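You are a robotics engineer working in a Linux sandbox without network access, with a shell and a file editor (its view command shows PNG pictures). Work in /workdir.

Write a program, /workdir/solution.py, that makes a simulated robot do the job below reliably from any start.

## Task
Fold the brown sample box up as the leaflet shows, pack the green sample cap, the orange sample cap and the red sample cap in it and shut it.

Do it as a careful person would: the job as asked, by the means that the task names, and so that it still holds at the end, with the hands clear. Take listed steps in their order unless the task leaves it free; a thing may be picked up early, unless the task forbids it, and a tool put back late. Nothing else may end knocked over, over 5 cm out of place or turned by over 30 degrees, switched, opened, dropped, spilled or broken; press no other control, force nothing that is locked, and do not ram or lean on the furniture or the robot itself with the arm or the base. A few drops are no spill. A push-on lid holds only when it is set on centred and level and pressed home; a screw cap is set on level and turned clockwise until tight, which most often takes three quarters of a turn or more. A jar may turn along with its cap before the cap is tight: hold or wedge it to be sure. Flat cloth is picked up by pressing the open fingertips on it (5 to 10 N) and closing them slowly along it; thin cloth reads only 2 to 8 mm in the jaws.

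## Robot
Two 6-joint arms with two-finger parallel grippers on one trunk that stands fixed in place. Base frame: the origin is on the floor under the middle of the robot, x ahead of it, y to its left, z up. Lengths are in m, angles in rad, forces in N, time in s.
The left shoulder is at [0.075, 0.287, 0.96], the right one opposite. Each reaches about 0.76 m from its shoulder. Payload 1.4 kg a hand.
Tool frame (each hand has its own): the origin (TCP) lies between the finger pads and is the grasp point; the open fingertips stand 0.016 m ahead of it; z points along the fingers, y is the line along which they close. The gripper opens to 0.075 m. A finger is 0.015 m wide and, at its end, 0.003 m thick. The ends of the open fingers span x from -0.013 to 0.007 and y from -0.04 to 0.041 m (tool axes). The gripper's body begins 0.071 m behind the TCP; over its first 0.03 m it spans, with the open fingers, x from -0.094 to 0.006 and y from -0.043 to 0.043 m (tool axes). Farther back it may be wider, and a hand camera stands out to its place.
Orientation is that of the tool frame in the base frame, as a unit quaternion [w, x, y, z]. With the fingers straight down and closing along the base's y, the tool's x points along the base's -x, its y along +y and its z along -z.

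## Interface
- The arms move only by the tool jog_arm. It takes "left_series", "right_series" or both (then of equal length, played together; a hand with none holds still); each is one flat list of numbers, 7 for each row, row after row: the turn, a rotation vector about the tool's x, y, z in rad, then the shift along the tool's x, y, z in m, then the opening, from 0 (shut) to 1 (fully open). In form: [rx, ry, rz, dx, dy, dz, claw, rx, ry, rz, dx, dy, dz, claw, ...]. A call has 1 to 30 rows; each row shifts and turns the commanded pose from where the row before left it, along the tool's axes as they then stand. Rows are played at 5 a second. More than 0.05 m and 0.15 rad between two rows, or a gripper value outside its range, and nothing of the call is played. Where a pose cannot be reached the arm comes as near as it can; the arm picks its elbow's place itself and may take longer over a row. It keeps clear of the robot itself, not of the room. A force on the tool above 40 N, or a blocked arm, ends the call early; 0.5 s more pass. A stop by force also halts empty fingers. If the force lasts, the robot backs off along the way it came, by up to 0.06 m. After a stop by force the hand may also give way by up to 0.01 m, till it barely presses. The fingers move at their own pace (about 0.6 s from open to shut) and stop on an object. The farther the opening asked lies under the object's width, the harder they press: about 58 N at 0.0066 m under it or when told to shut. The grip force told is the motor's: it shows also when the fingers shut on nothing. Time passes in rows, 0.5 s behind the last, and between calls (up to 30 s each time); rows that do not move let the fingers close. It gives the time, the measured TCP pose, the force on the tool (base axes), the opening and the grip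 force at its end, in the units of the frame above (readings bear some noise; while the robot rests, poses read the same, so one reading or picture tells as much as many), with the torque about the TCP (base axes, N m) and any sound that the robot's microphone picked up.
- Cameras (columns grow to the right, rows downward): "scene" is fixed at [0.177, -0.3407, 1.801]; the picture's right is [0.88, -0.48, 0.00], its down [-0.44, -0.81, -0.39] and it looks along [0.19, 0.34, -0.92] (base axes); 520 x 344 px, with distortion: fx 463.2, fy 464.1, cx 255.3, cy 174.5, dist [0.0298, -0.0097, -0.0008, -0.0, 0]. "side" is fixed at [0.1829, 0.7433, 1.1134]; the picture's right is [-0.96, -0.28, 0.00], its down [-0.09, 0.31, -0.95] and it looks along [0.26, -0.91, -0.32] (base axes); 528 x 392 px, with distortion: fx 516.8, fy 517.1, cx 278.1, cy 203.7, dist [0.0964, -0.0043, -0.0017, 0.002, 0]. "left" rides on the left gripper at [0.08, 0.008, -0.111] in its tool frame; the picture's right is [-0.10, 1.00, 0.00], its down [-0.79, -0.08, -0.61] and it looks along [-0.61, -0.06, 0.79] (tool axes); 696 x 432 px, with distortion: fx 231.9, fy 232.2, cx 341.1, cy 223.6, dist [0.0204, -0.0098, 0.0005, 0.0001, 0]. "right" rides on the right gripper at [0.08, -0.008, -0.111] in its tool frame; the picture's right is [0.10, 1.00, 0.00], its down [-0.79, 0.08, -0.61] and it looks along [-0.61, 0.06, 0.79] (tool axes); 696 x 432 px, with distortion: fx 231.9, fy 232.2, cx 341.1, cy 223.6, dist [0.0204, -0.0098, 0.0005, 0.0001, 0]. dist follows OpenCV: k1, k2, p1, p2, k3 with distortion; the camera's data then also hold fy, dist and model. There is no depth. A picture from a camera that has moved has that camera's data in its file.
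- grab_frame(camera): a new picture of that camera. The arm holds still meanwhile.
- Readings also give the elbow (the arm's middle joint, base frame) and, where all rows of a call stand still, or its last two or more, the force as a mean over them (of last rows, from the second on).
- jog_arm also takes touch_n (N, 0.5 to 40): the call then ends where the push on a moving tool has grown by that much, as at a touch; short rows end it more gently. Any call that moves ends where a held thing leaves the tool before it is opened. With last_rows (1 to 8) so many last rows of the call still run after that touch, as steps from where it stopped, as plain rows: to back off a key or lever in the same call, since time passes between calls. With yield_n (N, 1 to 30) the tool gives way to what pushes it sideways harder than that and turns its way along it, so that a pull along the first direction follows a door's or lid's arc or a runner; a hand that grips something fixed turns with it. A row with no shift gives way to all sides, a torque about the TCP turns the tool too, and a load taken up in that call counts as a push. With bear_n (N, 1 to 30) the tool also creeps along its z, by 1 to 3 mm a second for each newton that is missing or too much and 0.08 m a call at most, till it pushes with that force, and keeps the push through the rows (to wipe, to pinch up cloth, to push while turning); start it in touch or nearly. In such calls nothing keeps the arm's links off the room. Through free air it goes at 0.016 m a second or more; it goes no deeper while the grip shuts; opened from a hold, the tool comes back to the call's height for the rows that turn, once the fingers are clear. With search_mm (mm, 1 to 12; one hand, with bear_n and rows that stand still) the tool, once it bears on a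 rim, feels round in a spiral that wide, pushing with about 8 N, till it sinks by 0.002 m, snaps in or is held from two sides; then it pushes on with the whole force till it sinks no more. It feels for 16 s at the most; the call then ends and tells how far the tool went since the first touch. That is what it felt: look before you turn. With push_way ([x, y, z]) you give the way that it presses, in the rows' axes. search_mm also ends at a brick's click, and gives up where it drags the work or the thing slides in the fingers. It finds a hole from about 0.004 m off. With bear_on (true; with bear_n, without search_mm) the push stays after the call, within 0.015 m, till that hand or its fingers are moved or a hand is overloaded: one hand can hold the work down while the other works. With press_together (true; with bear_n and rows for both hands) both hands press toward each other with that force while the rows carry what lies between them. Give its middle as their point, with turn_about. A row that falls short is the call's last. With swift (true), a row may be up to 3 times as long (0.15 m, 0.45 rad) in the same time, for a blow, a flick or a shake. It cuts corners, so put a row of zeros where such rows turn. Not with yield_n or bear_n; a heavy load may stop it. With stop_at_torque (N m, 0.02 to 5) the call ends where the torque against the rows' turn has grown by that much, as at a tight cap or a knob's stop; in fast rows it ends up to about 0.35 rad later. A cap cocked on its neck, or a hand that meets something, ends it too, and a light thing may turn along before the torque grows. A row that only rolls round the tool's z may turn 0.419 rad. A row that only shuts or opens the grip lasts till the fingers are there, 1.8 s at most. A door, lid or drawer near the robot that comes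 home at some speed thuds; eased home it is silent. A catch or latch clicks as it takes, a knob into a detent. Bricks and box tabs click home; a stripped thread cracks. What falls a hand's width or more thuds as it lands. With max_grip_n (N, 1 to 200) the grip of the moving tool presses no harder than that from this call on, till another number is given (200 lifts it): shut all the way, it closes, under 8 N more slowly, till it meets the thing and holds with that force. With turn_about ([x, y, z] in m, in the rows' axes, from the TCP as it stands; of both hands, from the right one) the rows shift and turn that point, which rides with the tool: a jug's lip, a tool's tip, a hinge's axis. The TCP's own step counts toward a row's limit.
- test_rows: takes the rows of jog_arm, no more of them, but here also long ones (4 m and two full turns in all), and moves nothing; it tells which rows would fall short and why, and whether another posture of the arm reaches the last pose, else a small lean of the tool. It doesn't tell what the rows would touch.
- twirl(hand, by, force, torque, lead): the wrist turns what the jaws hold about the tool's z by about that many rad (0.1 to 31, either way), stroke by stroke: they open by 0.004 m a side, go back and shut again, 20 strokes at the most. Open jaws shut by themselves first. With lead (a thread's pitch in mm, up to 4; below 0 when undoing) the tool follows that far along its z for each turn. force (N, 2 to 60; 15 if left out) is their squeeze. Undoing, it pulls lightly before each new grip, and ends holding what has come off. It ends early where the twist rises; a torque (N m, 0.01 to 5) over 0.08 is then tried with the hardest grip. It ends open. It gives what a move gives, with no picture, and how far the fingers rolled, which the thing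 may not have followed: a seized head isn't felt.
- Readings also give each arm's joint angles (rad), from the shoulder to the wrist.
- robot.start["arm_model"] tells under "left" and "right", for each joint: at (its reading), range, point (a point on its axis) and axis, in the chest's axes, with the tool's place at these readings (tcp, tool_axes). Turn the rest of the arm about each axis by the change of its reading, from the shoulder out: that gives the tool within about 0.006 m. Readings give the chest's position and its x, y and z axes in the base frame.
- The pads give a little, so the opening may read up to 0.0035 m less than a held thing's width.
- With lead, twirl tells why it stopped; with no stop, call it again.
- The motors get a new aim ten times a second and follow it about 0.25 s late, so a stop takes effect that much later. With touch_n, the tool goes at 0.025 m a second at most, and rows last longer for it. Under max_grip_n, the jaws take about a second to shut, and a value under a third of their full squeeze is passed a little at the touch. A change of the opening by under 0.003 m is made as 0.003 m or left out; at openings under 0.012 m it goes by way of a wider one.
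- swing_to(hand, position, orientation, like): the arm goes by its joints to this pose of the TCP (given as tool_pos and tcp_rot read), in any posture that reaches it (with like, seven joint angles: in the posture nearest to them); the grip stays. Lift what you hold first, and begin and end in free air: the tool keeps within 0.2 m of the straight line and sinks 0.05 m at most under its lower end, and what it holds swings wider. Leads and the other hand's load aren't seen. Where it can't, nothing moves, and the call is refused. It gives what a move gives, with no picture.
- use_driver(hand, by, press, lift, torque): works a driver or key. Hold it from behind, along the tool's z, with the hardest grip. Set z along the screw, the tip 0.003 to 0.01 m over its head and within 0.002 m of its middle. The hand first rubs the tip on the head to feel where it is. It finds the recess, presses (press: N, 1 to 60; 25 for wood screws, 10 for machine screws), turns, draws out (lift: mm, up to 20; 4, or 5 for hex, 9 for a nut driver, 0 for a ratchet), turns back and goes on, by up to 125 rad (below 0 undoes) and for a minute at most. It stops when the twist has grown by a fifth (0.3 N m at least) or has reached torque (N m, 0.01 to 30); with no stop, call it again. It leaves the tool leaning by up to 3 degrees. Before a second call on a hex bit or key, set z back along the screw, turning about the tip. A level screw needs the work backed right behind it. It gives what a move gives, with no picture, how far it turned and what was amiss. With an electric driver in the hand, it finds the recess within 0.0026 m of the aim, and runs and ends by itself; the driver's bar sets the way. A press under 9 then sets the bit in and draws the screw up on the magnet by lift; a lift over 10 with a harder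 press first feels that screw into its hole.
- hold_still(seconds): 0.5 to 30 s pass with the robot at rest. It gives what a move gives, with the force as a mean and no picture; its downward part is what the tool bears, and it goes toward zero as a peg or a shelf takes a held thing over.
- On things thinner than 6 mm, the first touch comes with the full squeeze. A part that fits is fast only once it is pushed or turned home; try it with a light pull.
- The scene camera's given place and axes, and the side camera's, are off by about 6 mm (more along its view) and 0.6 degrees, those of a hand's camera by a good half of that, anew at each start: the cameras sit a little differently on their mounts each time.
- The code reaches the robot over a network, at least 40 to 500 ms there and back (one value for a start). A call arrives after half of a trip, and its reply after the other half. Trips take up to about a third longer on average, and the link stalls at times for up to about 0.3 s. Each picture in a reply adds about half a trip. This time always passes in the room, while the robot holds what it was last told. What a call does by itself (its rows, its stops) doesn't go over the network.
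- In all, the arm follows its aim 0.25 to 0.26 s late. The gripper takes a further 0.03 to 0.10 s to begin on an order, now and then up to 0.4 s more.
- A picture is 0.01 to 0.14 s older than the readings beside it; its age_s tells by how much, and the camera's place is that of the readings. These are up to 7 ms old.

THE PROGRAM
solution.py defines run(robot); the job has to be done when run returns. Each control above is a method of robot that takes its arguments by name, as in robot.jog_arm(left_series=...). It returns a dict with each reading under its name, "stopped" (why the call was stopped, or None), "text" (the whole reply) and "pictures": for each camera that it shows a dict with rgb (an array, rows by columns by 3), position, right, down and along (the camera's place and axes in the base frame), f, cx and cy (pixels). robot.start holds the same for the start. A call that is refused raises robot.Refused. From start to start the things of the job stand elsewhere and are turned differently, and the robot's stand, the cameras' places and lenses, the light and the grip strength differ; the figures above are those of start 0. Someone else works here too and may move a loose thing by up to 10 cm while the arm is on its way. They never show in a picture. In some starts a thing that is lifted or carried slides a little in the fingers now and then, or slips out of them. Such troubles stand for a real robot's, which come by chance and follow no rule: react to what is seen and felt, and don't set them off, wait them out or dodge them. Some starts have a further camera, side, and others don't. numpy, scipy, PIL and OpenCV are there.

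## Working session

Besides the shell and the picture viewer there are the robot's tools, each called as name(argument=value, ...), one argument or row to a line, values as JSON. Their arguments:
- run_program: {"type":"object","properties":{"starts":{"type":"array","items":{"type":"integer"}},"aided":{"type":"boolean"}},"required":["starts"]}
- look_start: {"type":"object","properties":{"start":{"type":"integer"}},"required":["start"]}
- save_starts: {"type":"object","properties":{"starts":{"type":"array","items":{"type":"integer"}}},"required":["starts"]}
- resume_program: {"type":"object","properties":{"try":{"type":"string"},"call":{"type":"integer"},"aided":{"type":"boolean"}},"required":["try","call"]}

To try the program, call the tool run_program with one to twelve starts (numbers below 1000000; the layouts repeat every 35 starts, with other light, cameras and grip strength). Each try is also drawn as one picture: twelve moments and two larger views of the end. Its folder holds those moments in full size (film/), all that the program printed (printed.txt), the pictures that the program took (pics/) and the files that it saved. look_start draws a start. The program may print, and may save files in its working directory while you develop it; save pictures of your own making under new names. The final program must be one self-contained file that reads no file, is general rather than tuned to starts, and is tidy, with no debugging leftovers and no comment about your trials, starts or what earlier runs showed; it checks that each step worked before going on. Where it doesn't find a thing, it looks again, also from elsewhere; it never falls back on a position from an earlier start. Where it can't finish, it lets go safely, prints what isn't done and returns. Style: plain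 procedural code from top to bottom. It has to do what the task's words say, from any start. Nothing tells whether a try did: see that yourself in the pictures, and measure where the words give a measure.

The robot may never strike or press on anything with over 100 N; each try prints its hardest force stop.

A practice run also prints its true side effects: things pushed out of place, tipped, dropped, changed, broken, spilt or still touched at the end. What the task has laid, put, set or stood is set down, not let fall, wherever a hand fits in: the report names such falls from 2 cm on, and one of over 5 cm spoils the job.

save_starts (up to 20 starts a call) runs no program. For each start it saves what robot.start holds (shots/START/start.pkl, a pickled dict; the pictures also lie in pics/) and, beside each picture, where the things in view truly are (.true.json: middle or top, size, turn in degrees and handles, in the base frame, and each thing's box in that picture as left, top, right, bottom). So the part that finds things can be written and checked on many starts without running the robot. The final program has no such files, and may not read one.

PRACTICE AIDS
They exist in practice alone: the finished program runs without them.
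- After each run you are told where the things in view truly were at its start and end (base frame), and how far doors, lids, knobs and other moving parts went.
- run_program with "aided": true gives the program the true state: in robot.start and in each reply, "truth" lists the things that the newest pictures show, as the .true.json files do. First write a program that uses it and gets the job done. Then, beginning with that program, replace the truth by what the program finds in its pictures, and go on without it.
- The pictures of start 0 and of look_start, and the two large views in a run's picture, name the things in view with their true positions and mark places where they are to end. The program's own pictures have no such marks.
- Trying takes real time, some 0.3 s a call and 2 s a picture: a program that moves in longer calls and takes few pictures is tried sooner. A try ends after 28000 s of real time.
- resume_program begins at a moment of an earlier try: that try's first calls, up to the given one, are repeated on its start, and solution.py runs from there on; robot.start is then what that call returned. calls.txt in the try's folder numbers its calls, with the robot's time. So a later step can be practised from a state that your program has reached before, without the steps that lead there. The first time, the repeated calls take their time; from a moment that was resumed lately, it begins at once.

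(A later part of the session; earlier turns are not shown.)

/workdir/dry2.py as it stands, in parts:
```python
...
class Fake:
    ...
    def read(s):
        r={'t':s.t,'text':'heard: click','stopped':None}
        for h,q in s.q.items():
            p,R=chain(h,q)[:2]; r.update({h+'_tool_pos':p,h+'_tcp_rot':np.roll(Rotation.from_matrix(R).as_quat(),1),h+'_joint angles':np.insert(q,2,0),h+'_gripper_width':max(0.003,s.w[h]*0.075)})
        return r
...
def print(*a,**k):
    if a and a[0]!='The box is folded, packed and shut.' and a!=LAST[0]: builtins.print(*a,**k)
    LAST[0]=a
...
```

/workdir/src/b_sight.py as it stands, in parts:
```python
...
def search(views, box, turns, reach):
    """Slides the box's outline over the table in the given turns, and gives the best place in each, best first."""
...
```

```bash
cd /workdir; cat > sv.sh <<'EOF'
#!/bin/bash
# compact summary of a run's out.txt: only the changed angles per survey
python3 - "$@" <<'PY'
import sys,re,glob
for f in sys.argv[1:]:
    f=glob.glob(f'/workdir/runs/{f}/out.txt')[0]; print('==',f.split('/')[-2]); prev=set(); line=''; acts=[]; call=0
    for l in open(f):
        l=l.rstrip(); w=l.split()
        if not w: continue
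        if l.startswith('SURVEY'):
            body=l.split(' box[')[0].split()[4:]; cur=set(body); err=re.search(r'box\[(.*?)\]',l); e=[float(x) for x in err.group(1).split()] if err else [0]
            ch=[b for b in body if b not in prev and not any(re.match(r'([A-Za-z]+)(-?\d+)',b).group(1)==re.match(r'([A-Za-z]+)(-?\d+)',p).group(1) and abs(int(re.match(r'([A-Za-z]+)(-?\d+)',b).group(2))-int(re.match(r'([A-Za-z]+)(-?\d+)',p).group(2)))<3 and ('(' in b)==('(' in p) for p in prev)]
            a=acts[-1] if acts else '-'; acts=[]
            pose=f"{float(w[1])*1e3:.0f},{float(w[2])*1e3:.0f},{float(w[3]):.0f}"
            pend=f" | {a}:"+(' '.join(ch) if ch or a not in('drag','carry') else '')+(' '+pose if a in('drag','carry') else '')+(f' ERR{e}' if max(map(abs,e))>4.5 else ''); prev=cur; line+=pend
        elif l.startswith('## state'):
            if 'survey' in l: line+=f'@{w[2]}'
            elif 'cap' != w[-1]: print(line); line=f'{" ".join(w[2:4]+w[5:])}'
        elif l.startswith(('PRINT','Traceback')) or l.startswith('  !!') : line+=' <'+l.strip()[:130].replace('PRINT ','')+'>'
        elif l.startswith('MOVE CAP'): line+=' cap:'+w[2]
        elif ':' in w[0] and w[0].split(':')[0] in('drag_stroke','carry_stroke','pinch','fold','fold_ear','raise_front','roll_front','lift_lid','raise_lid','close_lid','carry_cap'): acts.append(w[0].split(':')[0].replace('_stroke',''))
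    print(line)
PY
EOF
chmod +x sv.sh; ./sv.sh 061_start1 061_start12 061_start17
```

```text
== 061_start1

0 t0 step finding the things
36 t67 step the sides cap:green cap:orange cap:red | drag: 339,-55,104@78 | drag: 378,-14,173@88 | drag: 407,32,189 ERR[1.0, -7.0, -0.5]@98 | pinch:LS2 ERR[0.0, -7.0, -0.5]@110 | pinch:LS12 ERR[1.0, -8.0, -0.1]@120 | pinch:LS27 ERR[1.0, -8.0, -0.5]@132 | fold:LS90 LFE-16 LBE-15 ERR[0.0, -9.0, -0.3]@146 | carry: 411,-36,166 ERR[1.0, -7.0, -0.2]@157 | pinch:RS4 ERR[1.0, -5.0, -0.6]@169 | pinch:RS20 ERR[0.0, -6.0, -0.5]@181 | fold:RS90 RFE-14 RBE-15 ERR[1.0, -5.0, -0.4]@195
195 t371 step the ears | fold_ear:LFE88 ERR[1.0, -6.0, -0.2]@214 | fold_ear:LBE75(85) ERR[2.0, -6.0, -0.3]@232 | carry: 412,33,194 ERR[1.0, -9.0, -0.2]@243 | fold_ear:RFE88 ERR[1.0, -8.0, -0.3]@262 | fold_ear:RBE87 ERR[3.0, -8.0, -0.2]@281
281 t571 step the front wall | carry: 340,0,98@292 | pinch:@304 | pinch:@315 | pinch:@327 | pinch:@337 | pinch:@347 | pinch:WT3@357 | pinch:RBE88(85)@367 | pinch:@377 | pinch:WT8@389 | pinch:WT12@400 <raise the front wall: couldn't lift the top> | -:@403 | pinch:LFE88(85)@415 | pinch:@427 | pinch:@437 | pinch:@449 | raise_front:LFE88 FW46 WT24(18)@468 <!! 915.4 ['stopped in row 2 (right hand): the held thing left the tool; the commanded pose is now the measured one']> <!! 917.9 ['stopped in row 2 (right hand): the held thing left the tool; the commanded pose is now the measured one']> <!! 926.3 ['heard: click, click']> | roll_front:FW89 WT89 IW92@499
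499 t945 step the wings and the flap <!! 954.9 ["right hand out of reach, approached as far as the arm can: row 3 (row 3: the arm would meet the robot's body; short by > <bring the box into place: a move was cut short (None)> | -:@508 <!! 967.8 ["right hand out of reach, approached as far as the arm can: row 2 (row 2: the arm would meet the robot's body; short by > <bring the box into place: a move was cut short (None)> | -:@515 | carry: 413,-40,130 ERR[5.0, -3.0, -0.4]@526 | carry: 456,-73,150 ERR[3.0, -7.0, -0.4]@537 | pinch:RW3 ERR[3.0, -6.0, -0.8]@549 | pinch:RW28 ERR[3.0, -6.0, -0.6]@561 | fold:RW92 ERR[3.0, -6.0, -0.6]@575 | carry: 454,14,187 ERR[3.0, -9.0, -0.2]@586 | carry: 462,68,210 ERR[1.0, -10.0, -0.3]@597 | pinch: ERR[-0.0, -12.0, -0.1]@609 | pinch:LW6 ERR[-1.0, -11.0, -0.0]@621 | pinch: ERR[-0.0, -12.0, 0.0]@633 | pinch:LW30 ERR[-0.0, -12.0, -0.1]@645 | fold:LW92 ERR[-1.0, -12.0, -0.1]@659 | carry: 344,3,98@670 | pinch:@682 | pinch:@694 | pinch:@706 | pinch:@717 | pinch:LF4@729 | pinch:RS92(90) LF30@741 <!! 1403.7 ['the left forearm leant on something, up to 8 N']> | fold:RFE87(90) LF59@755
755 t1425 step the back wall cap:green <!! 1432.4 ["left hand out of reach, approached as far as the arm can: row 2 (row 2: the arm would meet the robot's body; short by > <green cap: a move was cut short (None)> <!! 1443.3 ["left hand out of reach, approached as far as the arm can: row 1 (row 1: the arm would meet the robot's body; short by > <green cap: a move was cut short (None)> <!! 1454.6 ["left hand out of reach, approached as far as the arm can: row 1 (row 1: the arm would meet the robot's body; short by > <green cap: a move was cut short (None)> <!! 1465.9 ["left hand out of reach, approached as far as the arm can: row 1 (row 1: the arm would meet the robot's body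; short by > <green cap: a move was cut short (None)> <!! 1477.3 ["left hand out of reach, approached as far as the arm can: row 1 (row 1: the arm would meet the robot's body; short by > <green cap: a move was cut short (None)> <!! 1488.7 ["left hand out of reach, approached as far as the arm can: row 1 (row 1: the arm would meet the robot's body; short by > <green cap: a move was cut short (None)> <Stopped: couldn't move the green cap. Not done: the back wall, packing the caps, shutting the lid.>
807 t1499 end
== 061_start12

0 t0 step finding the things
36 t79 step the sides cap:orange cap:red | drag: 292,41,341@68 | drag: 332,69,277@78 | drag: 387,48,206@88 | drag: 410,34,192@98 | pinch:LS13@109 | pinch:LS31@119 | fold:LS90 LFE-15 LBE-14@133 | carry: 410,-36,166@144 | pinch:RS13@154 | pinch:RS29@166 | fold:RS90 RFE-14 RBE-15@180
180 t395 step the ears | fold_ear:LFE87@199 | fold_ear:LBE75(85)@218 | carry: 411,32,194@229 | fold_ear:RFE87@248 | fold_ear:RBE61(86)@266 | fold_ear:@285 | fold_ear:RBE70(84)@304
304 t719 step the front wall cap:red | carry: 382,59,98@326 | pinch:@338 | pinch:WT13@348 | pinch:WT19@359 | raise_front:LS90(88) FW47 WT25(21)@378 <!! 909.0 ['stopped in row 2 (right hand): the held thing left the tool; the commanded pose is now the measured one']> <!! 921.2 ['heard: click, click']> | roll_front:LS90 LFE87(90) FW88 WT96(89) IW92@409
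409 t943 step the wings and the flap | carry: 427,-18,129@420 | carry: 459,-74,150@431 | pinch:RW3@443 | pinch:RFE87(90) RW21@453 | fold:RW90@467 | carry: 459,14,186@478 | carry: 462,71,210@489 | pinch:LW11@501 | pinch:LW36@512 | fold:LW90@526 | carry: 347,4,99@537 | pinch:LF8@549 | pinch:LF32@561 | fold:LF59@575
575 t1315 step the back wall cap:green | carry_cap:RS92(90)@591 | lift_lid:BW20@613 | raise_lid:BW44@631
631 t1450 step packing the caps cap:red | carry_cap:@647 cap:green | carry_cap:@663 cap:orange | carry_cap:@678 cap:red | carry_cap:@701
703 t1606 step shutting the lid | close_lid:IW92(90) BW53 lid51 LF56(42)@736 | close_lid:BW55(52) RW91(87)@769 | close_lid:@802 | close_lid:BW51 lid54@834 | close_lid:@867 <Stopped: couldn't shut the lid. Not done: shutting the lid.>
867 t1953 end
== 061_start17

0 t0 step finding the things
36 t71 step the sides cap:green cap:orange cap:red | drag: 289,-10,351@79 | drag: 335,33,280@89 | drag: 384,4,209@99 | drag: 410,43,194@109 | pinch:@121 | pinch:LS21@133 | fold:LS91 LFE-17 LBE-16@147 | carry: 407,-29,166@158 | pinch:RS3@170 | pinch:RS8@182 | pinch:RS26@192 | fold:RS88 RFE-13 RBE-15@206
206 t411 step the ears | fold_ear:LFE89@225 | fold_ear:LBE66(86)@244 | fold_ear:LBE87@262 | carry: 409,33,194@273 | fold_ear:RFE88@292 | fold_ear:RBE60(85)@311 | fold_ear:RBE79(86)@329
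329 t716 step the front wall | carry: 385,-28,99@340 | pinch:@352 | pinch:WT6@364 | pinch:RFE88(86) WT14@374 | pinch:@385 | pinch:@397 | raise_front:RFE88 FW49 WT21(18)@416 <!! 909.8 ['stopped in row 2 (right hand): the held thing left the tool; the commanded pose is now the measured one']> <!! 914.0 ['stopped in row 5 (right hand): the held thing left the tool; the commanded pose is now the measured one']> <!! 937.1 ['heard: click, click']> | roll_front:FW87 WT89(93) IW92(86)@449
449 t945 step the wings and the flap | carry: 431,-48,130@460 | carry: 462,-70,150@471 | pinch:@483 | pinch:RW5@494 | pinch:RW25@504 | fold:RW90@518 | carry: 463,19,186@529 | carry: 460,71,210@540 | pinch:LW10@552 <!! 1160.1 ['stopped in row 3 (right hand): the force on the tool passed its limit at 40 N (the readings are from after the stop); > <lift the left wing: a move was cut short (stopped in row 3 (right hand): the force on the tool passed its limit at 40 N (the> | pinch:@563 | pinch:LW34@574 | fold:LW90@588 | carry: 347,-33,98@599 | pinch:@610 | pinch:LF5@622 | pinch:LF15@632 | pinch:LF34@644 | fold:LF57@658
658 t1364 step the back wall cap:green | carry_cap:RFE87(90)@673 | lift_lid:RS92(90) BW19@695 | raise_lid:RS92 BW44 lid3@712
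712 t1487 step packing the caps cap:orange | carry_cap:RS92(90)@728 cap:green | carry_cap:@744 cap:red | carry_cap:@760
762 t1592 step shutting the lid | close_lid:BW51 lid52@795 | close_lid:BW55 LF56(44) RW91(88)@828 | close_lid:@864 | close_lid:@896 | close_lid:@930 <Stopped: couldn't shut the lid. Not done: shutting the lid.>
930 t1922 end
```

```bash
cd /workdir && awk '/step shutting/{f=1} f' runs/061_start12/out.txt | cut -c1-170 | head -76
```

```text
## state 703 t1606 real3242 step shutting the lid
come:3           t1609 r[-72 4 114] e[-9 4 -5] w0 F[0 -4 -1] l[313 32 176] e[-0 -1 6] w0 F[-1 -3 1] RS90 LFE90 RFE90 LBE86 RBE87 WT89 IW90 lid1 LF57 RW89 box[-1 -2 0.0]
hover:3          t1612 r[-66 3 51] e[-4 3 -5] w0 F[0 -0 2] RS90 LFE90 RFE90 LBE86 RBE87 WT89 IW90 lid1 LF57 RW89 box[-1 -2 0.0]
hover:4          t1613 r[-60 -6 58] e[3 -6 2] w0 F[-1 0 -2] RS90 LFE90 RFE90 LBE86 RBE87 WT89 IW90 lid1 LF57 RW89 box[-1 -2 0.0]
press:3          t1616 r[-63 -1 43] e[-0 -1 -1] w0 F[1 -1 18] RS90 LFE90 RFE90 LBE86 RBE87 WT89 IW90 lid1 LF57 RW89 box[-0 -2 0.2]
push_lid_upright:4 t1618 r[-61 0 44] e[2 0 -0] w0 F[-1 -0 17] RS90 LFE90 RFE90 LBE86 RBE87 FW91 WT89 IW90 lid1 LF57 RW89 box[-0 -2 0.2]
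come:3           t1621 l[240 -2 144] e[5 -2 -1] w0 F[-1 0 2] RS90 LFE90 RFE90 LBE86 RBE87 FW91 WT89 IW90 lid1 LF57 RW89 box[-0 -2 0.2]
push_lid_upright:7 t1624 l[178 -3 69] e[3 -3 4] w0 F[1 -1 2] RS90 LFE90 RFE90 LBE86 RBE87 FW91 WT89 IW90 lid1 LF57 RW89 box[-1 -2 0.1]
push_lid_upright:8 t1627 l[67 -2 107] e[1 -2 2] w0 F[3 3 1] RS90 LFE90 RFE90 LBE86 RBE89 FW91 WT89 IW90 BW87 lid5 LF57 RW89 box[-0 -2 0.1]
close_lid:4      t1629 l[65 -5 110] e[-1 -5 6] w72 F[0 -0 3] RS90 LFE90 RFE90 LBE89 RBE89 FW91 WT89 IW90 BW89 lid6 LF57 RW89 box[-0 -2 0.1]
close_lid:5      t1631 l[52 -4 112] e[1 -4 9] w72 F[3 1 -2] RS90 LFE90 RFE90 LBE90 RBE90 FW91 WT89 IW90 BW91 lid13 LF57 RW89 box[-0 -2 0.1]
close_lid:5      t1632 l[38 -1 98] e[1 -1 1] w72 F[5 3 1] RS90 LFE90 RFE90 LBE90 RBE90 FW91 WT89 IW90 BW91 lid28 LF57 RW89 box[-0 -2 0.1]
close_lid:5      t1634 l[26 -1 89] e[1 -1 1] w72 F[5 3 2] RS90 LFE90 RFE90 LBE90 RBE90 FW91 WT89 IW90 BW91 lid42 LF57 RW89 box[-0 -2 0.1]
close_lid:5      t1636 l[17 -1 79] e[1 -1 2] w72 F[6 4 3] RS90 LFE90 RFE90 LBE90 RBE90 FW91 WT89 IW90 BW91 lid54 LF57 RW89 box[-0 -2 0.1]
close_lid:6      t1639 r[-96 -1 103] e[-6 -1 -2] w0 F[-0 -4 -1] RS90 LFE90 RFE90 LBE90 RBE90 WT89 IW90 BW91 lid53 LF57 RW89 box[-5 -2 -0.2]
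close_lid:7      t1640 l[9 -1 76] e[-3 -1 4] w72 F[3 4 3] RS90 LFE90 RFE90 LBE90 RBE90 WT89 IW90 BW91 lid58 LF57 RW89 box[-8 -3 -0.4]
close_lid:7      t1642 l[7 -2 76] e[-5 -2 4] w72 F[4 3 4] RS90 LFE90 RFE90 LBE90 RBE90 WT89 IW90 BW91 lid57 LF57 RW89 box[-9 -3 -0.3]
close_lid:8      t1643 r[-73 3 97] e[-3 3 -2] w0 F[-1 -1 2] RS90 LFE90 RFE90 LBE90 RBE90 WT89 IW90 BW91 lid58 LF60 RW89 box[-10 -3 -0.8]
close_lid:9      t1645 r[-71 -3 103] e[-1 -3 4] w0 F[-2 -4 -1] RS90 LFE90 RFE90 LBE90 RBE90 WT89 IW90 BW91 lid58 RW89 box[-10 -3 -0.8]
close_lid:10     t1648 r[-49 -3 77] e[-1 -3 -1] w0 F[-6 -0 3] RS90 LFE90 RFE90 LBE89 RBE89 WT89 IW90 BW86 lid71 LF88 RW89 box[3 -3 -2.6]
close_lid:13     t1649 l[14 -4 64] e[5 -4 -2] w72 F[4 3 4] r[-48 -3 66] e[-0 -3 -2] w0 F[-4 -0 2] RS90 LFE90 RFE90 LBE89 RBE89 WT89 IW90 BW85 lid78 LF79 RW89 box[7 -3 -2.
close_lid:13     t1651 l[14 -4 61] e[7 -4 0] w72 F[5 3 6] r[-48 -3 62] e[1 -3 4] w0 F[-5 2 6] RS90 LFE90 RFE90 LBE89 RBE89 WT89 IW90 BW85 lid80 LF79 RW89 box[8 -3 -2.5]
close_lid:13     t1653 l[14 -3 60] e[8 -3 4] w72 F[8 2 9] r[-48 -3 62] e[3 -3 13] w0 F[-4 1 7] RS90 LFE90 RFE90 LBE89 RBE89 WT89 IW90 BW85 lid80 LF78 RW89 box[8 -3 -2.5]
close_lid:14     t1655 l[9 -4 50] e[4 -4 -1] w72 F[3 2 8] r[-69 3 58] e[3 3 0] w0 F[1 -1 -3] RS90 LFE90 RFE90 LBE90 RBE90 WT89 IW90 BW91 lid84 LF41 RW89 box[8 -3 -2.5]
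draw_back:2      t1656 r[-113 -5 74] e[-1 -5 -4] w0 F[-1 -1 -2] RS90 LFE90 RFE90 LBE90 RBE90 WT89 IW90 BW91 lid85 LF40 RW89 box[8 -3 -2.6]
close_lid:16     t1657 l[9 -4 47] e[5 -4 3] w72 F[4 2 12] RS90 LFE90 RFE90 LBE90 RBE90 WT89 IW90 BW91 lid86 LF31 RW89 box[8 -3 -2.6]
close_lid:18     t1668 l[7 -9 65] e[-1 -9 11] w72 F[-2 -2 -1] RS90 LFE90 RFE90 LBE89 RBE89 WT89 IW90 BW86 lid76 LF42 RW89 box[-1 -6 -3.0]
close_lid:19     t1670 l[23 -7 133] e[-5 -7 9] w72 F[0 1 -1] RS90 LFE90 RFE90 LBE89 RBE87 WT89 IW90 BW56 lid53 LF42 RW89 box[-36 -2 -3.4]
rise:5           t1671 l[23 -7 181] e[-6 -7 12] w72 F[1 0 -1] RS89 LFE90 RFE90 LBE89 RBE87 WT89 IW90 BW56 lid51 LF42 RW89 box[-36 -2 -3.5]
rise:5           t1673 r[-115 -4 166] e[-3 -4 -3] w0 F[1 -0 -2] RS89 LFE90 RFE90 LBE87 RBE87 WT89 IW90 BW52 lid51 LF42 RW89 box[-36 -2 -3.4]
survey:12        t1676 l[183 19 210] e[-2 -3 11] w0 F[-2 -3 1] r[-112 73 197] e[-1 4 -2] w0 F[-1 -0 -2] RS89 LFE90 RFE90 LBE87 RBE87 WT89 IW90 BW52 lid51 LF42 RW89 box[-3
  measure v121 hits473 share0.91 1.3s LS91 RS92(89) LFE86(90) RFE86(90) LBE76(87) RBE71(87) FW89 WT97(89) IW92(90) BW53 lid51 LF56(42) LW90 RW91
SURVEY 0.357 -0.039 95.5 LS91 RS92(89) LFE86(90) RFE86(90) LBE76(87) RBE71(87) FW89 WT97(89) IW92(90) BW53 lid51 LF56(42) LW90 RW91 box[-1 -1 -0.1]
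## state 736 t1676 real3372 survey
come:3           t1681 r[-68 2 116] e[-5 2 -3] w0 F[0 -0 1] l[343 52 179] e[-2 -2 9] w0 F[-2 -3 1] RS89 LFE90 RFE90 LBE87 RBE87 WT89 IW90 LF42 RW89 box[-2 -1 -0.2]
hover:3          t1683 r[-63 -3 56] e[-1 -3 0] w0 F[1 -0 2] RS89 LFE90 RFE90 LBE87 RBE87 WT89 IW90 LF42 RW89 box[-2 -1 -0.1]
hover:4          t1685 r[-63 -3 56] e[-0 -3 0] w0 F[-1 -1 1] RS89 LFE90 RFE90 LBE87 RBE87 WT89 IW90 LF42 RW89 box[-2 -1 -0.1]
press:3          t1688 r[-60 3 43] e[2 3 -1] w0 F[-2 -0 19] RS89 LFE90 RFE90 LBE87 RBE87 WT89 IW90 LF42 RW89 box[-1 -2 -0.0]
push_lid_upright:4 t1689 r[-60 3 44] e[3 3 -0] w0 F[-3 -1 18] RS89 LFE90 RFE90 LBE87 RBE87 WT89 IW90 LF42 RW89 box[-1 -2 -0.0]
come:3           t1692 l[166 -1 169] e[6 -1 0] w0 F[0 -0 2] RS89 LFE90 RFE90 LBE87 RBE87 WT89 IW90 LF42 RW89 box[-0 -1 0.1]
push_lid_upright:7 t1695 l[103 -2 92] e[4 -2 3] w0 F[2 4 2] RS89 LFE90 RFE90 LBE87 RBE87 WT89 IW90 LF42 RW89 box[-0 -1 -0.0]
push_lid_upright:8 t1697 l[35 -3 96] e[16 -3 14] w0 F[12 4 11] RS89 LFE90 RFE90 LBE87 RBE93 WT89 IW90 BW67 lid64 LF42 RW89 box[-0 -1 -0.0]
close_lid:4      t1699 l[14 -2 87] e[-6 -2 5] w72 F[-1 -1 3] RS89 LFE90 RFE90 LBE89 RBE89 WT90 IW89 BW80 lid65 LF42 RW87 box[-0 -1 -0.0]
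close_lid:5      t1701 l[13 -2 87] e[-5 -2 6] w72 F[3 3 4] RS89 LFE90 RFE90 LBE89 RBE89 WT90 IW89 BW80 lid65 LF42 RW87 box[-0 -1 -0.0]
close_lid:5      t1702 l[15 -3 86] e[-2 -3 6] w72 F[2 4 3] RS89 LFE90 RFE90 LBE89 RBE89 WT90 IW89 BW80 lid65 LF42 RW87 box[-0 -1 -0.0]
close_lid:5      t1703 l[15 -4 83] e[-1 -4 4] w72 F[2 3 5] RS89 LFE90 RFE90 LBE89 RBE89 WT90 IW89 BW80 lid66 LF42 RW87 box[-0 -1 -0.0]
close_lid:5      t1705 l[14 -3 81] e[-1 -3 4] w72 F[2 2 4] RS89 LFE90 RFE90 LBE89 RBE89 WT90 IW89 BW81 lid66 LF42 RW87 box[-0 -1 -0.0]
close_lid:6      t1708 r[-93 1 102] e[-3 1 -3] w0 F[0 -4 -2] RS90 LFE90 RFE90 LBE89 RBE89 WT90 IW89 BW82 lid67 LF42 LW87 RW87 box[-1 -1 -0.2]
close_lid:7      t1709 l[13 -1 69] e[1 -1 -3] w72 F[3 2 3] RS90 LFE90 RFE90 LBE89 RBE89 WT90 IW89 BW84 lid74 LF42 LW87 RW87 box[-0 -1 0.0]
close_lid:7      t1710 l[13 -1 68] e[1 -1 -4] w72 F[1 2 2] RS90 LFE90 RFE90 LBE89 RBE89 WT90 IW89 BW84 lid74 LF42 LW87 RW87 box[-0 -1 0.0]
close_lid:8      t1712 r[-66 0 100] e[4 0 1] w0 F[-1 -0 2] RS90 LFE90 RFE90 LBE89 RBE89 WT90 IW89 BW84 lid74 LF42 LW87 RW87 box[-0 -1 0.0]
close_lid:9      t1714 r[-70 2 95] e[-0 2 -4] w0 F[0 -3 0] RS90 LFE90 RFE90 LBE89 RBE89 WT90 IW89 BW84 lid74 LF42 LW87 RW87 box[-0 -1 -0.0]
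close_lid:10     t1717 r[-46 1 80] e[2 1 2] w0 F[-3 -0 3] RS90 LFE90 RFE90 LBE89 RBE89 WT90 IW89 BW85 lid77 LF51 LW87 RW87 box[6 -2 -0.9]
close_lid:13     t1718 l[14 -3 60] e[5 -3 -7] w72 F[3 3 2] r[-44 2 72] e[4 2 4] w0 F[-1 -1 2] RS90 LFE90 RFE90 LBE89 RBE89 WT90 IW89 BW86 lid82 LF51 LW87 RW87 box[8 -2 -0
close_lid:13     t1720 l[14 -2 54] e[6 -2 -7] w72 F[3 2 3] r[-43 2 61] e[6 2 3] w0 F[-1 -0 4] RS90 LFE90 RFE90 LBE89 RBE89 WT90 IW89 BW86 lid86 LF50 LW87 RW87 box[10 -2 -
close_lid:13     t1722 l[14 -3 51] e[8 -3 -5] w72 F[4 3 4] r[-44 2 57] e[7 2 8] w0 F[-1 -0 5] RS90 LFE90 RFE90 LBE89 RBE89 WT90 IW89 BW86 lid88 LF38 LW87 RW87 box[10 -2 -
close_lid:14     t1724 l[11 -4 49] e[6 -4 -1] w72 F[3 2 7] r[-72 6 57] e[0 6 -1] w0 F[1 0 -3] RS90 LFE90 RFE90 LBE90 RBE90 WT90 IW89 BW90 lid86 LF36 LW87 RW87 box[10 -2 -
draw_back:2      t1725 r[-113 -2 76] e[-1 -2 -2] w0 F[1 -0 -3] RS90 LFE90 RFE90 LBE90 RBE90 WT90 IW89 BW90 lid85 LF36 LW87 RW87 box[10 -2 -0.7]
close_lid:16     t1726 l[11 -3 47] e[6 -3 3] w72 F[4 3 12] RS90 LFE90 RFE90 LBE90 RBE90 WT90 IW89 BW91 lid86 LF30 LW87 RW87 box[10 -2 -0.7]
close_lid:18     t1737 l[6 -8 68] e[-3 -8 14] w72 F[-2 -4 -1] RS90 LFE90 RFE90 LBE89 RBE89 WT90 IW89 BW84 lid76 LF41 LW87 RW87 box[-2 -7 -1.4]
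close_lid:19     t1739 l[25 -7 132] e[-4 -7 8] w72 F[-0 1 -2] RS90 LFE90 RFE90 LBE89 RBE87 WT90 IW89 BW56 lid54 LF41 LW87 RW87 box[-32 -2 -3.1]
rise:5           t1740 l[24 -7 194] e[-4 -7 8] w72 F[-1 1 -2] RS90 LFE90 RFE90 LBE89 RBE87 WT90 IW89 BW56 LF41 LW87 RW87 box[-32 -2 -2.7]
rise:5           t1742 r[-116 -1 183] e[-4 -1 -3] w0 F[0 0 -1] RS90 LFE90 RFE90 LBE87 RBE87 WT90 IW89 LF41 LW87 RW87 box[-33 -2 -3.1]
survey:12        t1745 l[181 33 225] e[-3 -2 10] w0 F[-2 -3 2] r[-118 68 213] e[-3 4 -2] w0 F[-1 -0 -2] RS90 LFE90 RFE90 LBE87 RBE87 WT90 IW89 LF41 LW87 RW87 box[-33 -1 -
  measure v123 hits521 share0.95 1.3s LS91 RS92(90) LFE86(90) RFE86(90) LBE76(87) RBE71(87) FW90 WT97(90) IW92(89) BW55(52) lid50 LF56(41) LW90 RW91(87)
SURVEY 0.360 -0.069 92.9 LS91 RS92(90) LFE86(90) RFE86(90) LBE76(87) RBE71(87) FW90 WT97(90) IW92(89) BW55(52) lid50 LF56(41) LW90 RW91(87) box[-2 -1 -0.2]
## state 769 t1745 real3499 survey
come:3           t1750 r[-70 5 115] e[-7 5 -4] w0 F[-0 -1 1] l[370 69 178] e[-3 -3 8] w0 F[-0 -3 1] RS90 LFE90 RFE90 LBE87 RBE87 WT90 IW89 BW52 lid52 LF41 LW87 RW87 box[-
hover:3          t1753 r[-64 -1 57] e[-1 -1 1] w0 F[1 -0 2] RS90 LFE90 RFE90 LBE87 RBE87 WT90 IW89 BW52 lid52 LF41 LW87 RW87 box[-2 -2 -0.2]
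hover:4          t1754 r[-64 1 55] e[-1 1 -1] w0 F[-1 -1 2] RS90 LFE90 RFE90 LBE87 RBE87 WT90 IW89 BW52 lid52 LF41 LW87 RW87 box[-2 -2 -0.2]
press:3          t1757 r[-65 -0 43] e[-2 -0 -1] w0 F[-2 -1 18] RS90 LFE90 RFE90 LBE87 RBE87 WT90 IW89 BW52 lid52 LF41 LW87 RW87 box[-2 -2 -0.2]
push_lid_upright:4 t1758 r[-63 0 44] e[-0 0 -0] w0 F[-4 2 19] RS90 LFE90 RFE90 LBE87 RBE87 WT90 IW89 BW52 lid52 LF41 LW87 RW87 box[-2 -2 -0.2]
come:3           t1761 l[165 -0 167] e[8 -0 -3] w0 F[1 4 -1] RS90 LFE90 RFE90 LBE87 RBE87 WT90 IW89 BW52 lid52 LF41 LW87 RW87 box[-2 -2 -0.2]
push_lid_upright:7 t1764 l[101 -2 91] e[4 -2 0] w0 F[2 4 1] RS90 LFE90 RFE90 LBE87 RBE87 WT90 IW89 BW52 lid52 LF41 LW87 RW87 box[-2 -2 -0.4]
push_lid_upright:8 t1767 l[24 -4 89] e[4 -4 5] w0 F[4 3 3] RS90 LFE90 RFE90 LBE87 RBE94 WT90 IW89 BW76 lid62 LF41 LW87 RW86 box[-2 -2 -0.4]
close_lid:4      t1769 l[18 -4 89] e[-2 -4 6] w72 F[-3 -4 -1] RS90 LFE90 RFE90 LBE89 RBE88 WT90 IW89 BW78 lid64 LF41 LW87 RW87 box[-2 -2 -0.4]
```

```bash
cd /workdir && awk '/def shut/{f=1} f' exp/p6.py | head -50; ls runs/061_start12/pics | wc -l; ls runs/061_start12/pics | tail -5; ls runs/061_start12/film
```

```text
def shut(hl='left',hr='right'):
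    use(hl,0,4); Ra=vwp(25,80,0,62,psi=20)[1]
    travel({hl:(B(285,0,90),Ra,0)},hold=0,max_grip_n=200); path({hl:[(B(265,0,25),),(B(205,0,18),)]},hold=1,step=0.015); st('behind',hl)
    path({hl:[vwp(a,np.interp(a,[20,75],[90,64]),0,np.interp(a,[30,90],[62,50]),F=1,psi=15-a/7) for a in (20,35,45,60,75,90)]},hold=1,step=0.015); st('A90',hl)
    path({hl:[vwp(92,64,72,45)]},hold=3); st('open',hl); N=1.5
    def step(a,lean):
        nonlocal N
        w=vwp(a,62,72,lean,F=N); path({hl:[w]},hold=1,step=0.012); N=np.clip(N+0.25e3*(w[0]-true(hl)[0])@V(*dr(a+90)),0,4); st(f'A{a} N{N:.1f}',hl)
    for a,l in ((108,40),(124,36),(138,34),(147,33)): step(a,l)
    go(hr,F=0,hold=0); go(hr,B(-115,0,75),hold=0); use(hr,0,3); R=frame((-1,0),32,-90)[1](-3); go(hr,B(-100,0,72),R,hold=0)
    for a in (153,153): step(a,33)
    go(hr,B(-88,0,70),hold=3); settle(hr,n=1); st('ready',hl,hr)
    go(hr,B(-78,0,69),hold=1)
    for u,z,Fu in ((-72,66,1.5),(-67,63,3),(-61,60,4),(-56,58,4.5),(-54,57,5)):
        go(hr,B(u,0,z),F=V(Fu,0,0.5),step=0.008,hold=2); st(f'{u}',hl,hr)
    snap(hr,'tuckr')
    for Fd,z in ((5,53),(9,50),(13,48),(16,47),(19,47),(22,47),(25,47),(28,47)):
        path({hl:[(None,None,None,V(-0.4*Fd,0,-0.92*Fd))],hr:[(B(-54,0,z),R,0,V(5,0,0))]},step=0.008,hold=2); st(f'F{Fd}',hl,hr)
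        if inB(true(hl)[0])[2]<54: break
    snap(hr,'tuckr2')
    path({hl:[vwp(176,62,72,30,F=8)],hr:[(B(-78,0,56),None,None,0)]},step=0.008,hold=2); st('in',hl,hr)
    go(hr,B(-110,0,110),hold=0); home(hr)
    path({hl:[vwp(180,62,72,22,F=10)]},step=0.008,hold=2,fstep=2.5); st('down',hl); snap('side','down'); S.r=S.robot.hold_still(seconds=8)
    go(hl,F=0); go(hl,S.aim[hl][0]+V(0.004,0,0.01),hold=3); st('free',hl); go(hl,S.aim[hl][0]+V(0.02,0,0.07),hold=3); st('free',hl); home(hl); rebox(); S.r=S.robot.hold_still(seconds=20); rebox()
268
900_right.png
933_left.json
933_left.png
934_right.json
934_right.png
00_0s.png
01_45s.png
02_95s.png
03_185s.png
04_297s.png
05_462s.png
06_677s.png
07_834s.png
08_1031s.png
09_1340s.png
10_1653s.png
11_1954s.png
```

```bash
cd /workdir && python3 - <<'EOF'
import re,glob
for f in sorted(glob.glob('runs/06[01]_*/out.txt')):
    L=open(f).read().split('\n'); print(f); prev={}
    for i,l in enumerate(L):
        if l.startswith('pinch:6'):
            def g(l):
                m=re.search(r'([lr])\[(.*?)\] e\[(.*?)\] w(\d+) F\[(.*?)\](.*?)box\[(.*?)\]',l); return m
            ms=[g(x) for x in L[i:i+4]]
            if not all(ms): continue
            ang=lambda m:' '.join(a for a in m.group(6).split() if not re.match(r'(.?[FB]E|[LR]S(8|9)\d|[LR]W(8|9)\d|(FW|WT|IW)(8|9)\d)',a))
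            if '061_start1/' in f or '061_start17' in f: print(ms[0].group(1),f'[{ms[0].group(2)}] e[{ms[0].group(3)}] F{ms[0].group(5).split()[2]} | w{ms[1].group(4)} e[{ms[1].group(3)}] F{ms[1].group(5).split()[2]} {ang(ms[1])} | w{ms[2].group(4)} e[{ms[2].group(3)}] F{ms[2].group(5).split()[2]} {ang(ms[2])} | {ang(ms[3])} b[{ms[3].group(7)}]')
EOF
```

```text
runs/060_start0/out.txt
runs/060_start29/out.txt
runs/060_start7/out.txt
runs/061_start1/out.txt
r [23 77 0] e[3 1 -3] F19 | w62 e[2 3 -2] F17  | w41 e[-1 -1 -3] F17 LS3 | LS3 b[-1 -7 -0.3]
r [25 77 -0] e[5 1 -3] F18 | w61 e[5 3 -2] F16 LS4 | w41 e[1 5 -3] F20 LS13 | LS13 b[-4 -12 0.7]
r [41 76 2] e[1 -1 -1] F19 | w59 e[1 3 -2] F17  | w41 e[-1 10 -3] F15 LS57 | LS27 b[1 -10 -0.7]
l [23 -77 4] e[3 -0 1] F21 | w62 e[2 -4 0] F19  | w42 e[0 0 -1] F16 RS5 | RS5 b[0 -11 -0.2]
l [22 -78 4] e[2 -2 1] F20 | w62 e[1 -4 1] F18  | w40 e[0 -10 -2] F15 RS41 | RS21 b[0 0 -1.2]
r [-90 13 1] e[-1 3 -2] F18 | w61 e[-5 3 -2] F16 LW1 | w42 e[-2 1 -2] F15 LW1 | LW1 b[-2 2 -0.3]
r [-91 14 1] e[-3 4 -2] F19 | w61 e[-4 3 -2] F17  | w41 e[-5 1 -3] F15  |  b[-0 1 -0.2]
r [-89 31 2] e[-0 1 -1] F18 | w61 e[-4 2 -1] F16  | w40 e[-2 -2 -3] F14  |  b[-1 2 -0.3]
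r [-88 22 3] e[0 2 0] F20 | w58 e[-4 2 -1] F15  | w41 e[-7 -0 -3] F14  |  b[3 1 -0.5]
r [-90 2 1] e[-1 2 -2] F19 | w59 e[-4 2 -2] F16  | w40 e[-4 0 -3] F15  |  b[1 1 -0.5]
r [-89 10 2] e[-0 0 -1] F18 | w58 e[-5 -0 -1] F16  | w41 e[-8 -1 -3] F14 WT4 | WT4 b[3 2 -0.6]
r [-88 31 3] e[0 1 -0] F18 | w58 e[-5 1 -1] F16  | w41 e[-6 -1 -3] F14  |  b[2 1 -0.4]
r [-88 1 3] e[0 1 -0] F18 | w58 e[-5 2 -2] F17  | w41 e[-6 -0 -3] F14  |  b[3 2 -0.4]
r [-89 22 2] e[-0 2 -1] F18 | w61 e[-4 1 -1] F16 LF0 | w41 e[-8 1 -3] F13 WT7 LF0 | WT7 LF0 b[2 1 -0.5]
r [-88 12 2] e[0 2 -1] F19 | w60 e[-3 2 -2] F16 LF0 | w46 e[-10 0 -1] F16 WT36 IW11 LF0 | WT12 LF0 b[11 2 -0.4]
r [-88 9 3] e[1 -1 -0] F18 | w56 e[-3 -1 -1] F15 LF0 | w41 e[-10 -3 -2] F15 WT35 IW13 LF0 | LF0 b[8 3 -0.5]
r [-89 13 2] e[-1 3 -1] F18 | w57 e[-4 3 -1] F16 LF0 | w41 e[-13 1 -3] F15 WT38 IW14 LF0 | LF0 b[6 2 -0.5]
r [-89 33 3] e[-0 3 0] F18 | w56 e[-4 3 -1] F16 FW-0 LF0 | w41 e[-11 1 -2] F14 FW-0 WT38 IW13 LF0 | LF0 b[8 2 -0.8]
r [-89 23 2] e[-1 3 -1] F19 | w57 e[-3 2 -1] F16 FW-0 LF0 | w41 e[-13 1 -2] F14 FW-0 WT41 IW12 LF0 | LF0 b[7 2 -0.3]
l [171 -68 3] e[1 -5 0] F20 | w61 e[0 -7 0] F18 LF0 | w40 e[1 -4 -2] F17 LF0 RW4 | LF0 RW4 b[2 -12 -0.5]
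l [167 -67 3] e[-3 -3 0] F19 | w62 e[-3 -6 1] F18 LF0 | w43 e[-2 -9 -1] F19 LF0 RW61 | LF0 RW29 b[1 -6 0.0]
r [168 63 1] e[-2 -0 -2] F18 | w63 e[-2 4 -2] F18 LF0 | w40 e[-3 1 -3] F15 LF0 | LF0 b[1 -7 0.2]
r [167 64 1] e[-3 0 -2] F18 | w62 e[-3 4 -2] F18 LF0 | w42 e[-4 1 -2] F16 LF0 LW7 | LF0 LW7 b[0 -8 0.2]
r [187 64 1] e[-3 1 -2] F20 | w62 e[-3 4 -2] F18 LF0 LW8 | w42 e[-4 3 -2] F15 LF0 LW8 | LF0 LW8 b[-1 -9 -0.1]
r [179 64 1] e[-1 1 -2] F19 | w61 e[-1 4 -2] F18 LF0 | w44 e[-3 9 -1] F16 LF0 LW68 | LF0 LW32 b[-2 -12 -1.1]
l [200 -6 4] e[3 -1 1] F21 | w57 e[6 -0 0] F17 LF0 | w39 e[5 -0 -3] F16 LF0 | LF0 b[6 3 -0.6]
l [200 -3 4] e[4 2 1] F21 | w60 e[7 2 0] F18 LF0 | w42 e[5 1 -2] F16 LF0 | LF0 b[7 2 -0.5]
l [200 16 4] e[3 1 1] F20 | w60 e[6 -1 0] F17 LF0 | w39 e[4 -1 -3] F15 LF0 | LF0 b[6 2 -0.5]
l [200 5 5] e[3 0 2] F21 | w59 e[7 -0 0] F17 LF0 | w39 e[5 -1 -3] F16 LF0 | LF0 b[6 3 -0.4]
l [199 -14 4] e[2 1 1] F20 | w59 e[6 1 0] F18 LF0 | w39 e[3 0 -3] F15 LF6 | LF6 b[6 3 -0.5]
l [200 -6 4] e[3 -1 1] F23 | w60 e[6 -1 0] F18 LF6 | w42 e[10 -1 -2] F16 LF69 | LF32 b[5 3 -0.7]
runs/061_start12/out.txt
runs/061_start17/out.txt
r [20 76 3] e[-0 -0 -0] F18 | w66 e[-0 4 -0] F17  | w39 e[-2 -2 -3] F14 LS2 | LS2 b[-4 4 0.1]
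r [23 78 2] e[3 2 -1] F20 | w64 e[3 5 -1] F18  | w41 e[1 9 -3] F15 LS21 | LS21 b[-3 -4 0.6]
l [23 -78 1] e[3 -1 -2] F20 | w62 e[3 -4 -2] F18  | w40 e[1 -3 -4] F16 RS3 | RS3 b[-4 -4 0.4]
l [20 -77 1] e[-0 -1 -2] F19 | w61 e[-1 -3 -1] F16  | w43 e[-3 -3 -2] F15 RS8 | RS8 b[-4 -3 0.2]
l [41 -77 1] e[1 -1 -2] F20 | w61 e[1 -4 -1] F17  | w47 e[-0 -9 -1] F15 RS56 | RS26 b[-3 8 -0.1]
r [-90 9 2] e[-1 -1 -1] F18 | w64 e[-6 -1 -1] F18  | w41 e[-4 -2 -2] F17  |  b[-4 -2 0.0]
r [-91 11 2] e[-3 1 -1] F20 | w63 e[-6 1 -1] F18  | w42 e[-7 -0 -2] F15 WT8 | WT8 b[-2 -2 -0.0]
r [-90 30 2] e[-1 -0 -1] F20 | w63 e[-4 -0 -1] F17 WT8 | w48 e[-11 -1 -1] F17 WT38 IW11 | WT15 b[7 -2 -0.5]
r [-91 21 3] e[-3 1 0] F19 | w59 e[-7 1 -1] F18  | w44 e[-11 -0 -2] F15 WT44 IW12 | WT17 b[6 -2 -0.1]
r [-90 2 2] e[-2 2 -1] F19 | w61 e[-5 2 -1] F17  | w42 e[-10 -1 -2] F13 WT44 IW10 | WT19 b[6 -2 0.3]
l [169 -65 2] e[-1 -1 -1] F18 | w62 e[-1 -4 -1] F17 LF0 | w41 e[-2 -3 -3] F15 LF0 | LF0 b[-2 -4 0.1]
l [170 -66 1] e[0 -2 -2] F19 | w61 e[0 -5 -2] F18 LF0 | w42 e[0 -3 -3] F14 LF0 RW5 | LF0 RW5 b[-3 -3 -0.1]
l [193 -65 1] e[3 -1 -2] F19 | w62 e[3 -6 -1] F18 LF0 | w44 e[3 -6 -3] F14 LF0 RW26 | LF0 RW26 b[-2 -2 -0.4]
r [170 65 2] e[0 2 -1] F20 | w63 e[0 5 -0] F19 LF0 | w43 e[-0 3 -2] F15 LF0 LW11 | LF0 LW11 b[-3 4 -0.2]
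r [192 64 2] e[2 1 -1] F21 | w64 e[2 5 -0] F19 LF0 | w46 e[2 8 -1] F16 LF0 LW75 | LF0 LW35 b[-5 -0 -1.3]
l [200 -4 1] e[3 1 -2] F20 | w61 e[5 1 -1] F16 LF0 | w40 e[3 1 -4] F13 LF1 | LF1 b[3 -1 -0.2]
l [200 -3 2] e[3 2 -1] F21 | w61 e[6 3 -2] F18 LF1 | w41 e[3 2 -3] F14 LF7 | LF7 b[3 -1 -0.3]
l [198 15 2] e[1 0 -1] F20 | w62 e[4 0 -1] F19 LF7 | w39 e[1 -1 -4] F16 LF16 | LF16 b[3 -1 -0.2]
l [200 7 2] e[3 2 -1] F20 | w60 e[6 3 -1] F19  | w44 e[8 2 -3] F14 LF78 | LF36 b[-2 -0 -0.1]
```

```bash
cd /workdir && grep -n -B4 -A2 "meet the robot" runs/061_start1/out.txt | cut -c1-260 | sed -n '1,8p;17,34p'; echo; grep -B6 -A1 "forearm" runs/061_start1/out.txt | cut -c1-130;  grep -B4 -A3 "!!.*force on the tool" runs/061_start17/out.txt | cut -c1-130; grep -A3 "fit_arms 1[0-9]" runs/061_start1/out.txt
```

```text
546-## state 499 t945 real2251 step the wings and the flap
547-come:3           t951 r[-4 106 84] e[-4 4 2] w30 F[-4 2 -0] l[303 35 172] e[-2 3 2] w0 F[-1 1 -2] LFE90 RFE90 LBE84 RBE85 IW90 LF0 box[3 3 -0.9]
548-hover:3          t952 r[1 101 53] e[1 -1 1] w30 F[0 -1 2] LFE90 RFE90 LBE84 RBE85 IW90 LF0 box[3 3 -0.9]
549-hover:4          t954 r[-6 106 52] e[-6 4 -0] w30 F[-3 2 1] LFE90 RFE90 LBE84 RBE85 IW90 LF0 box[3 3 -0.9]
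550:  !! 954.9 ["right hand out of reach, approached as far as the arm can: row 3 (row 3: the arm would meet the robot's body; short by 0.006 m and 0.0 rad)"]
551-take:3           t955 r[1 103 29] e[0 0 0] w30 F[0 -0 2] LFE90 RFE90 LBE84 RBE85 IW90 LF0 box[3 3 -0.9]
552-PRINT bring the box into place: a move was cut short (None)
--
828-MOVE CAP green [0.2295 0.4487] -> [ 0.228 -0.1  ]
829-come:3           t1429 l[435 53 92] e[1 -4 3] w75 F[0 -1 1] r[-350 132 168] e[3 2 -2] w0 F[-1 -3 1] RS89 LFE90 RFE90 LBE84 RBE84 IW90 LF57 RW90 box[3 3 -0.7]
830-carry_cap:4      t1431 l[435 54 77] e[2 -4 -2] w75 F[-1 -1 2] RS89 LFE90 RFE90 LBE84 RBE84 IW90 LF57 RW90 box[3 3 -0.7]
831-  cap green 1 [0.226  0.4489] [21.4 -3.3]
832:  !! 1432.4 ["left hand out of reach, approached as far as the arm can: row 2 (row 2: the arm would meet the robot's body; short by 0.014 m and 0.0 rad)"]
833-carry_cap:9      t1432 l[435 57 64] e[0 0 0] w75 F[-1 -1 2] RS89 LFE90 RFE90 LBE84 RBE84 IW90 LF57 RW90 box[3 3 -0.7]
834-PRINT green cap: a move was cut short (None)
--
836-rise:5           t1435 l[434 56 123] e[-1 -0 -7] w75 F[1 1 -2] RS89 LFE90 RFE90 LBE84 RBE84 IW90 LF57 RW90 box[3 3 -0.7]
837-locate:6         t1438 l[266 28 157] e[-2 7 -13] w75 F[1 4 -1] r[-306 115 169] e[-0 13 -1] w75 F[-1 4 -2] RS89 LFE90 RFE90 LBE84 RBE84 IW90 LF57 RW90 box[3 3 -0.7]
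838-  cap green 3 [0.227  0.4612] [22.5  9. ]
839-come:3           t1442 l[447 70 82] e[0 11 -7] w75 F[1 -3 -0] r[-352 140 174] e[1 10 4] w75 F[0 -4 1] RS89 LFE90 RFE90 LBE84 RBE84 IW90 LF57 RW90 box[3 3 -0.7]
840:  !! 1443.3 ["left hand out of reach, approached as far as the arm can: row 1 (row 1: the arm would meet the robot's body; short by 0.019 m and 0.052 rad)"]
841-carry_cap:4      t1443 l[450 64 83] e[0 0 0] w75 F[1 -3 0] RS89 LFE90 RFE90 LBE84 RBE84 IW90 LF57 RW90 box[3 3 -0.7]
842-PRINT green cap: a move was cut short (None)
--
844-leave:2          t1446 r[-353 143 215] e[-0 3 1] w75 F[0 -0 -1] RS89 LFE90 RFE90 LBE84 RBE84 IW90 LF57 RW90 box[3 3 -0.7]
845-locate:6         t1450 l[263 30 160] e[-5 10 -10] w75 F[1 3 -1] r[-308 110 170] e[-2 8 -0] w75 F[-1 -0 2] RS89 LFE90 RFE90 LBE84 RBE84 IW90 LF57 RW90 box[3 3 -0.7]

## state 741 t1391 real2892 survey
come:3           t1395 l[273 -10 62] e[2 -5 3] w30 F[-3 2 2] r[-349 125 168] e[2 3 -2] w0 F[0 -4 0] RS90 LFE90 RFE90 LBE84 RBE84 I
hover:3          t1398 l[274 -17 8] e[3 -12 1] w30 F[-2 2 2] RS90 LFE90 RFE90 LBE84 RBE84 IW90 LF32 RW90 box[3 4 -0.6]
hover:4          t1399 l[271 -8 8] e[0 -3 1] w30 F[0 -1 2] RS90 LFE90 RFE90 LBE84 RBE84 IW90 LF32 RW90 box[3 4 -0.6]
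hover:4          t1400 l[270 -7 9] e[-1 -2 2] w30 F[-0 -1 1] RS90 LFE90 RFE90 LBE84 RBE84 IW90 LF32 RW90 box[3 4 -0.6]
fork:7           t1402 l[251 -9 7] e[-1 -4 3] w30 F[3 -1 -3] RS90 LFE90 RFE90 LBE84 RBE84 IW90 LF32 RW90 box[3 4 -0.6]
  !! 1403.7 ['the left forearm leant on something, up to 8 N']
fork:8           t1404 l[250 -12 17] e[-2 -7 12] w2 F[-3 1 4] RS90 LFE90 RFE90 LBE84 RBE84 IW90 LF26 RW90 box[5 1 -0.5]
hover:3          t1153 r[170 62 15] e[0 -2 -0] w72 F[-0 -0 2] LS90 LBE85 RBE86 WT93 IW86 LF0 box[-3 -1 -0.1]
hover:4          t1154 r[171 61 14] e[1 -2 -1] w72 F[3 -0 1] LS90 LBE85 RBE86 WT93 IW86 LF0 box[-3 -1 -0.1]
hover:4          t1156 r[171 64 14] e[1 0 -1] w72 F[4 -1 1] LS90 LBE85 RBE86 WT93 IW86 LF0 box[-3 -1 -0.1]
pinch:6          t1159 r[169 65 2] e[-1 2 -1] w72 F[-1 -2 19] LS90 LBE85 RBE86 WT93 IW86 LF0 box[-3 -1 -0.1]
  !! 1160.1 ['stopped in row 3 (right hand): the force on the tool passed its limit at 40 N (the readings are from after the stop)
pinch:7          t1160 r[169 67 3] e[0 0 0] w64 F[0 0 20] LS90 LBE85 RBE86 WT93 IW86 LF0 box[-3 2 0.6]
PRINT lift the left wing: a move was cut short (stopped in row 3 (right hand): the force on the tool passed its limit at 40 N (the
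leave:2          t1162 r[159 68 45] e[-10 -1 2] w75 F[-0 -0 -0] LS90 LBE85 RBE86 WT93 IW86 LF0 box[-3 0 0.2]
fit_arms 14 0.97 off [-4.5 -8.8 -2.9] 1.1s
   left [ 1.9  1.   0.5 -4.4 -1.8  0.8] [-3.8  1.2  3.2] [-0.2 -1.3] [-1.1  0.5  4.4] [-0.44 -0.05 -0.06]
   right [-3.4  1.3  0.6  4.1 -2.   0.5] [ 4.3 -1.  -2. ] [ 0.1 -1.3] [ 0.5 -1.1 -3.4] [-0.29  0.18 -0.08]
   rms at tcp [0.51 0.88 1.24 0.25 0.2  0.25] max [1.05 2.25 3.1  0.63 0.44 0.46]
```

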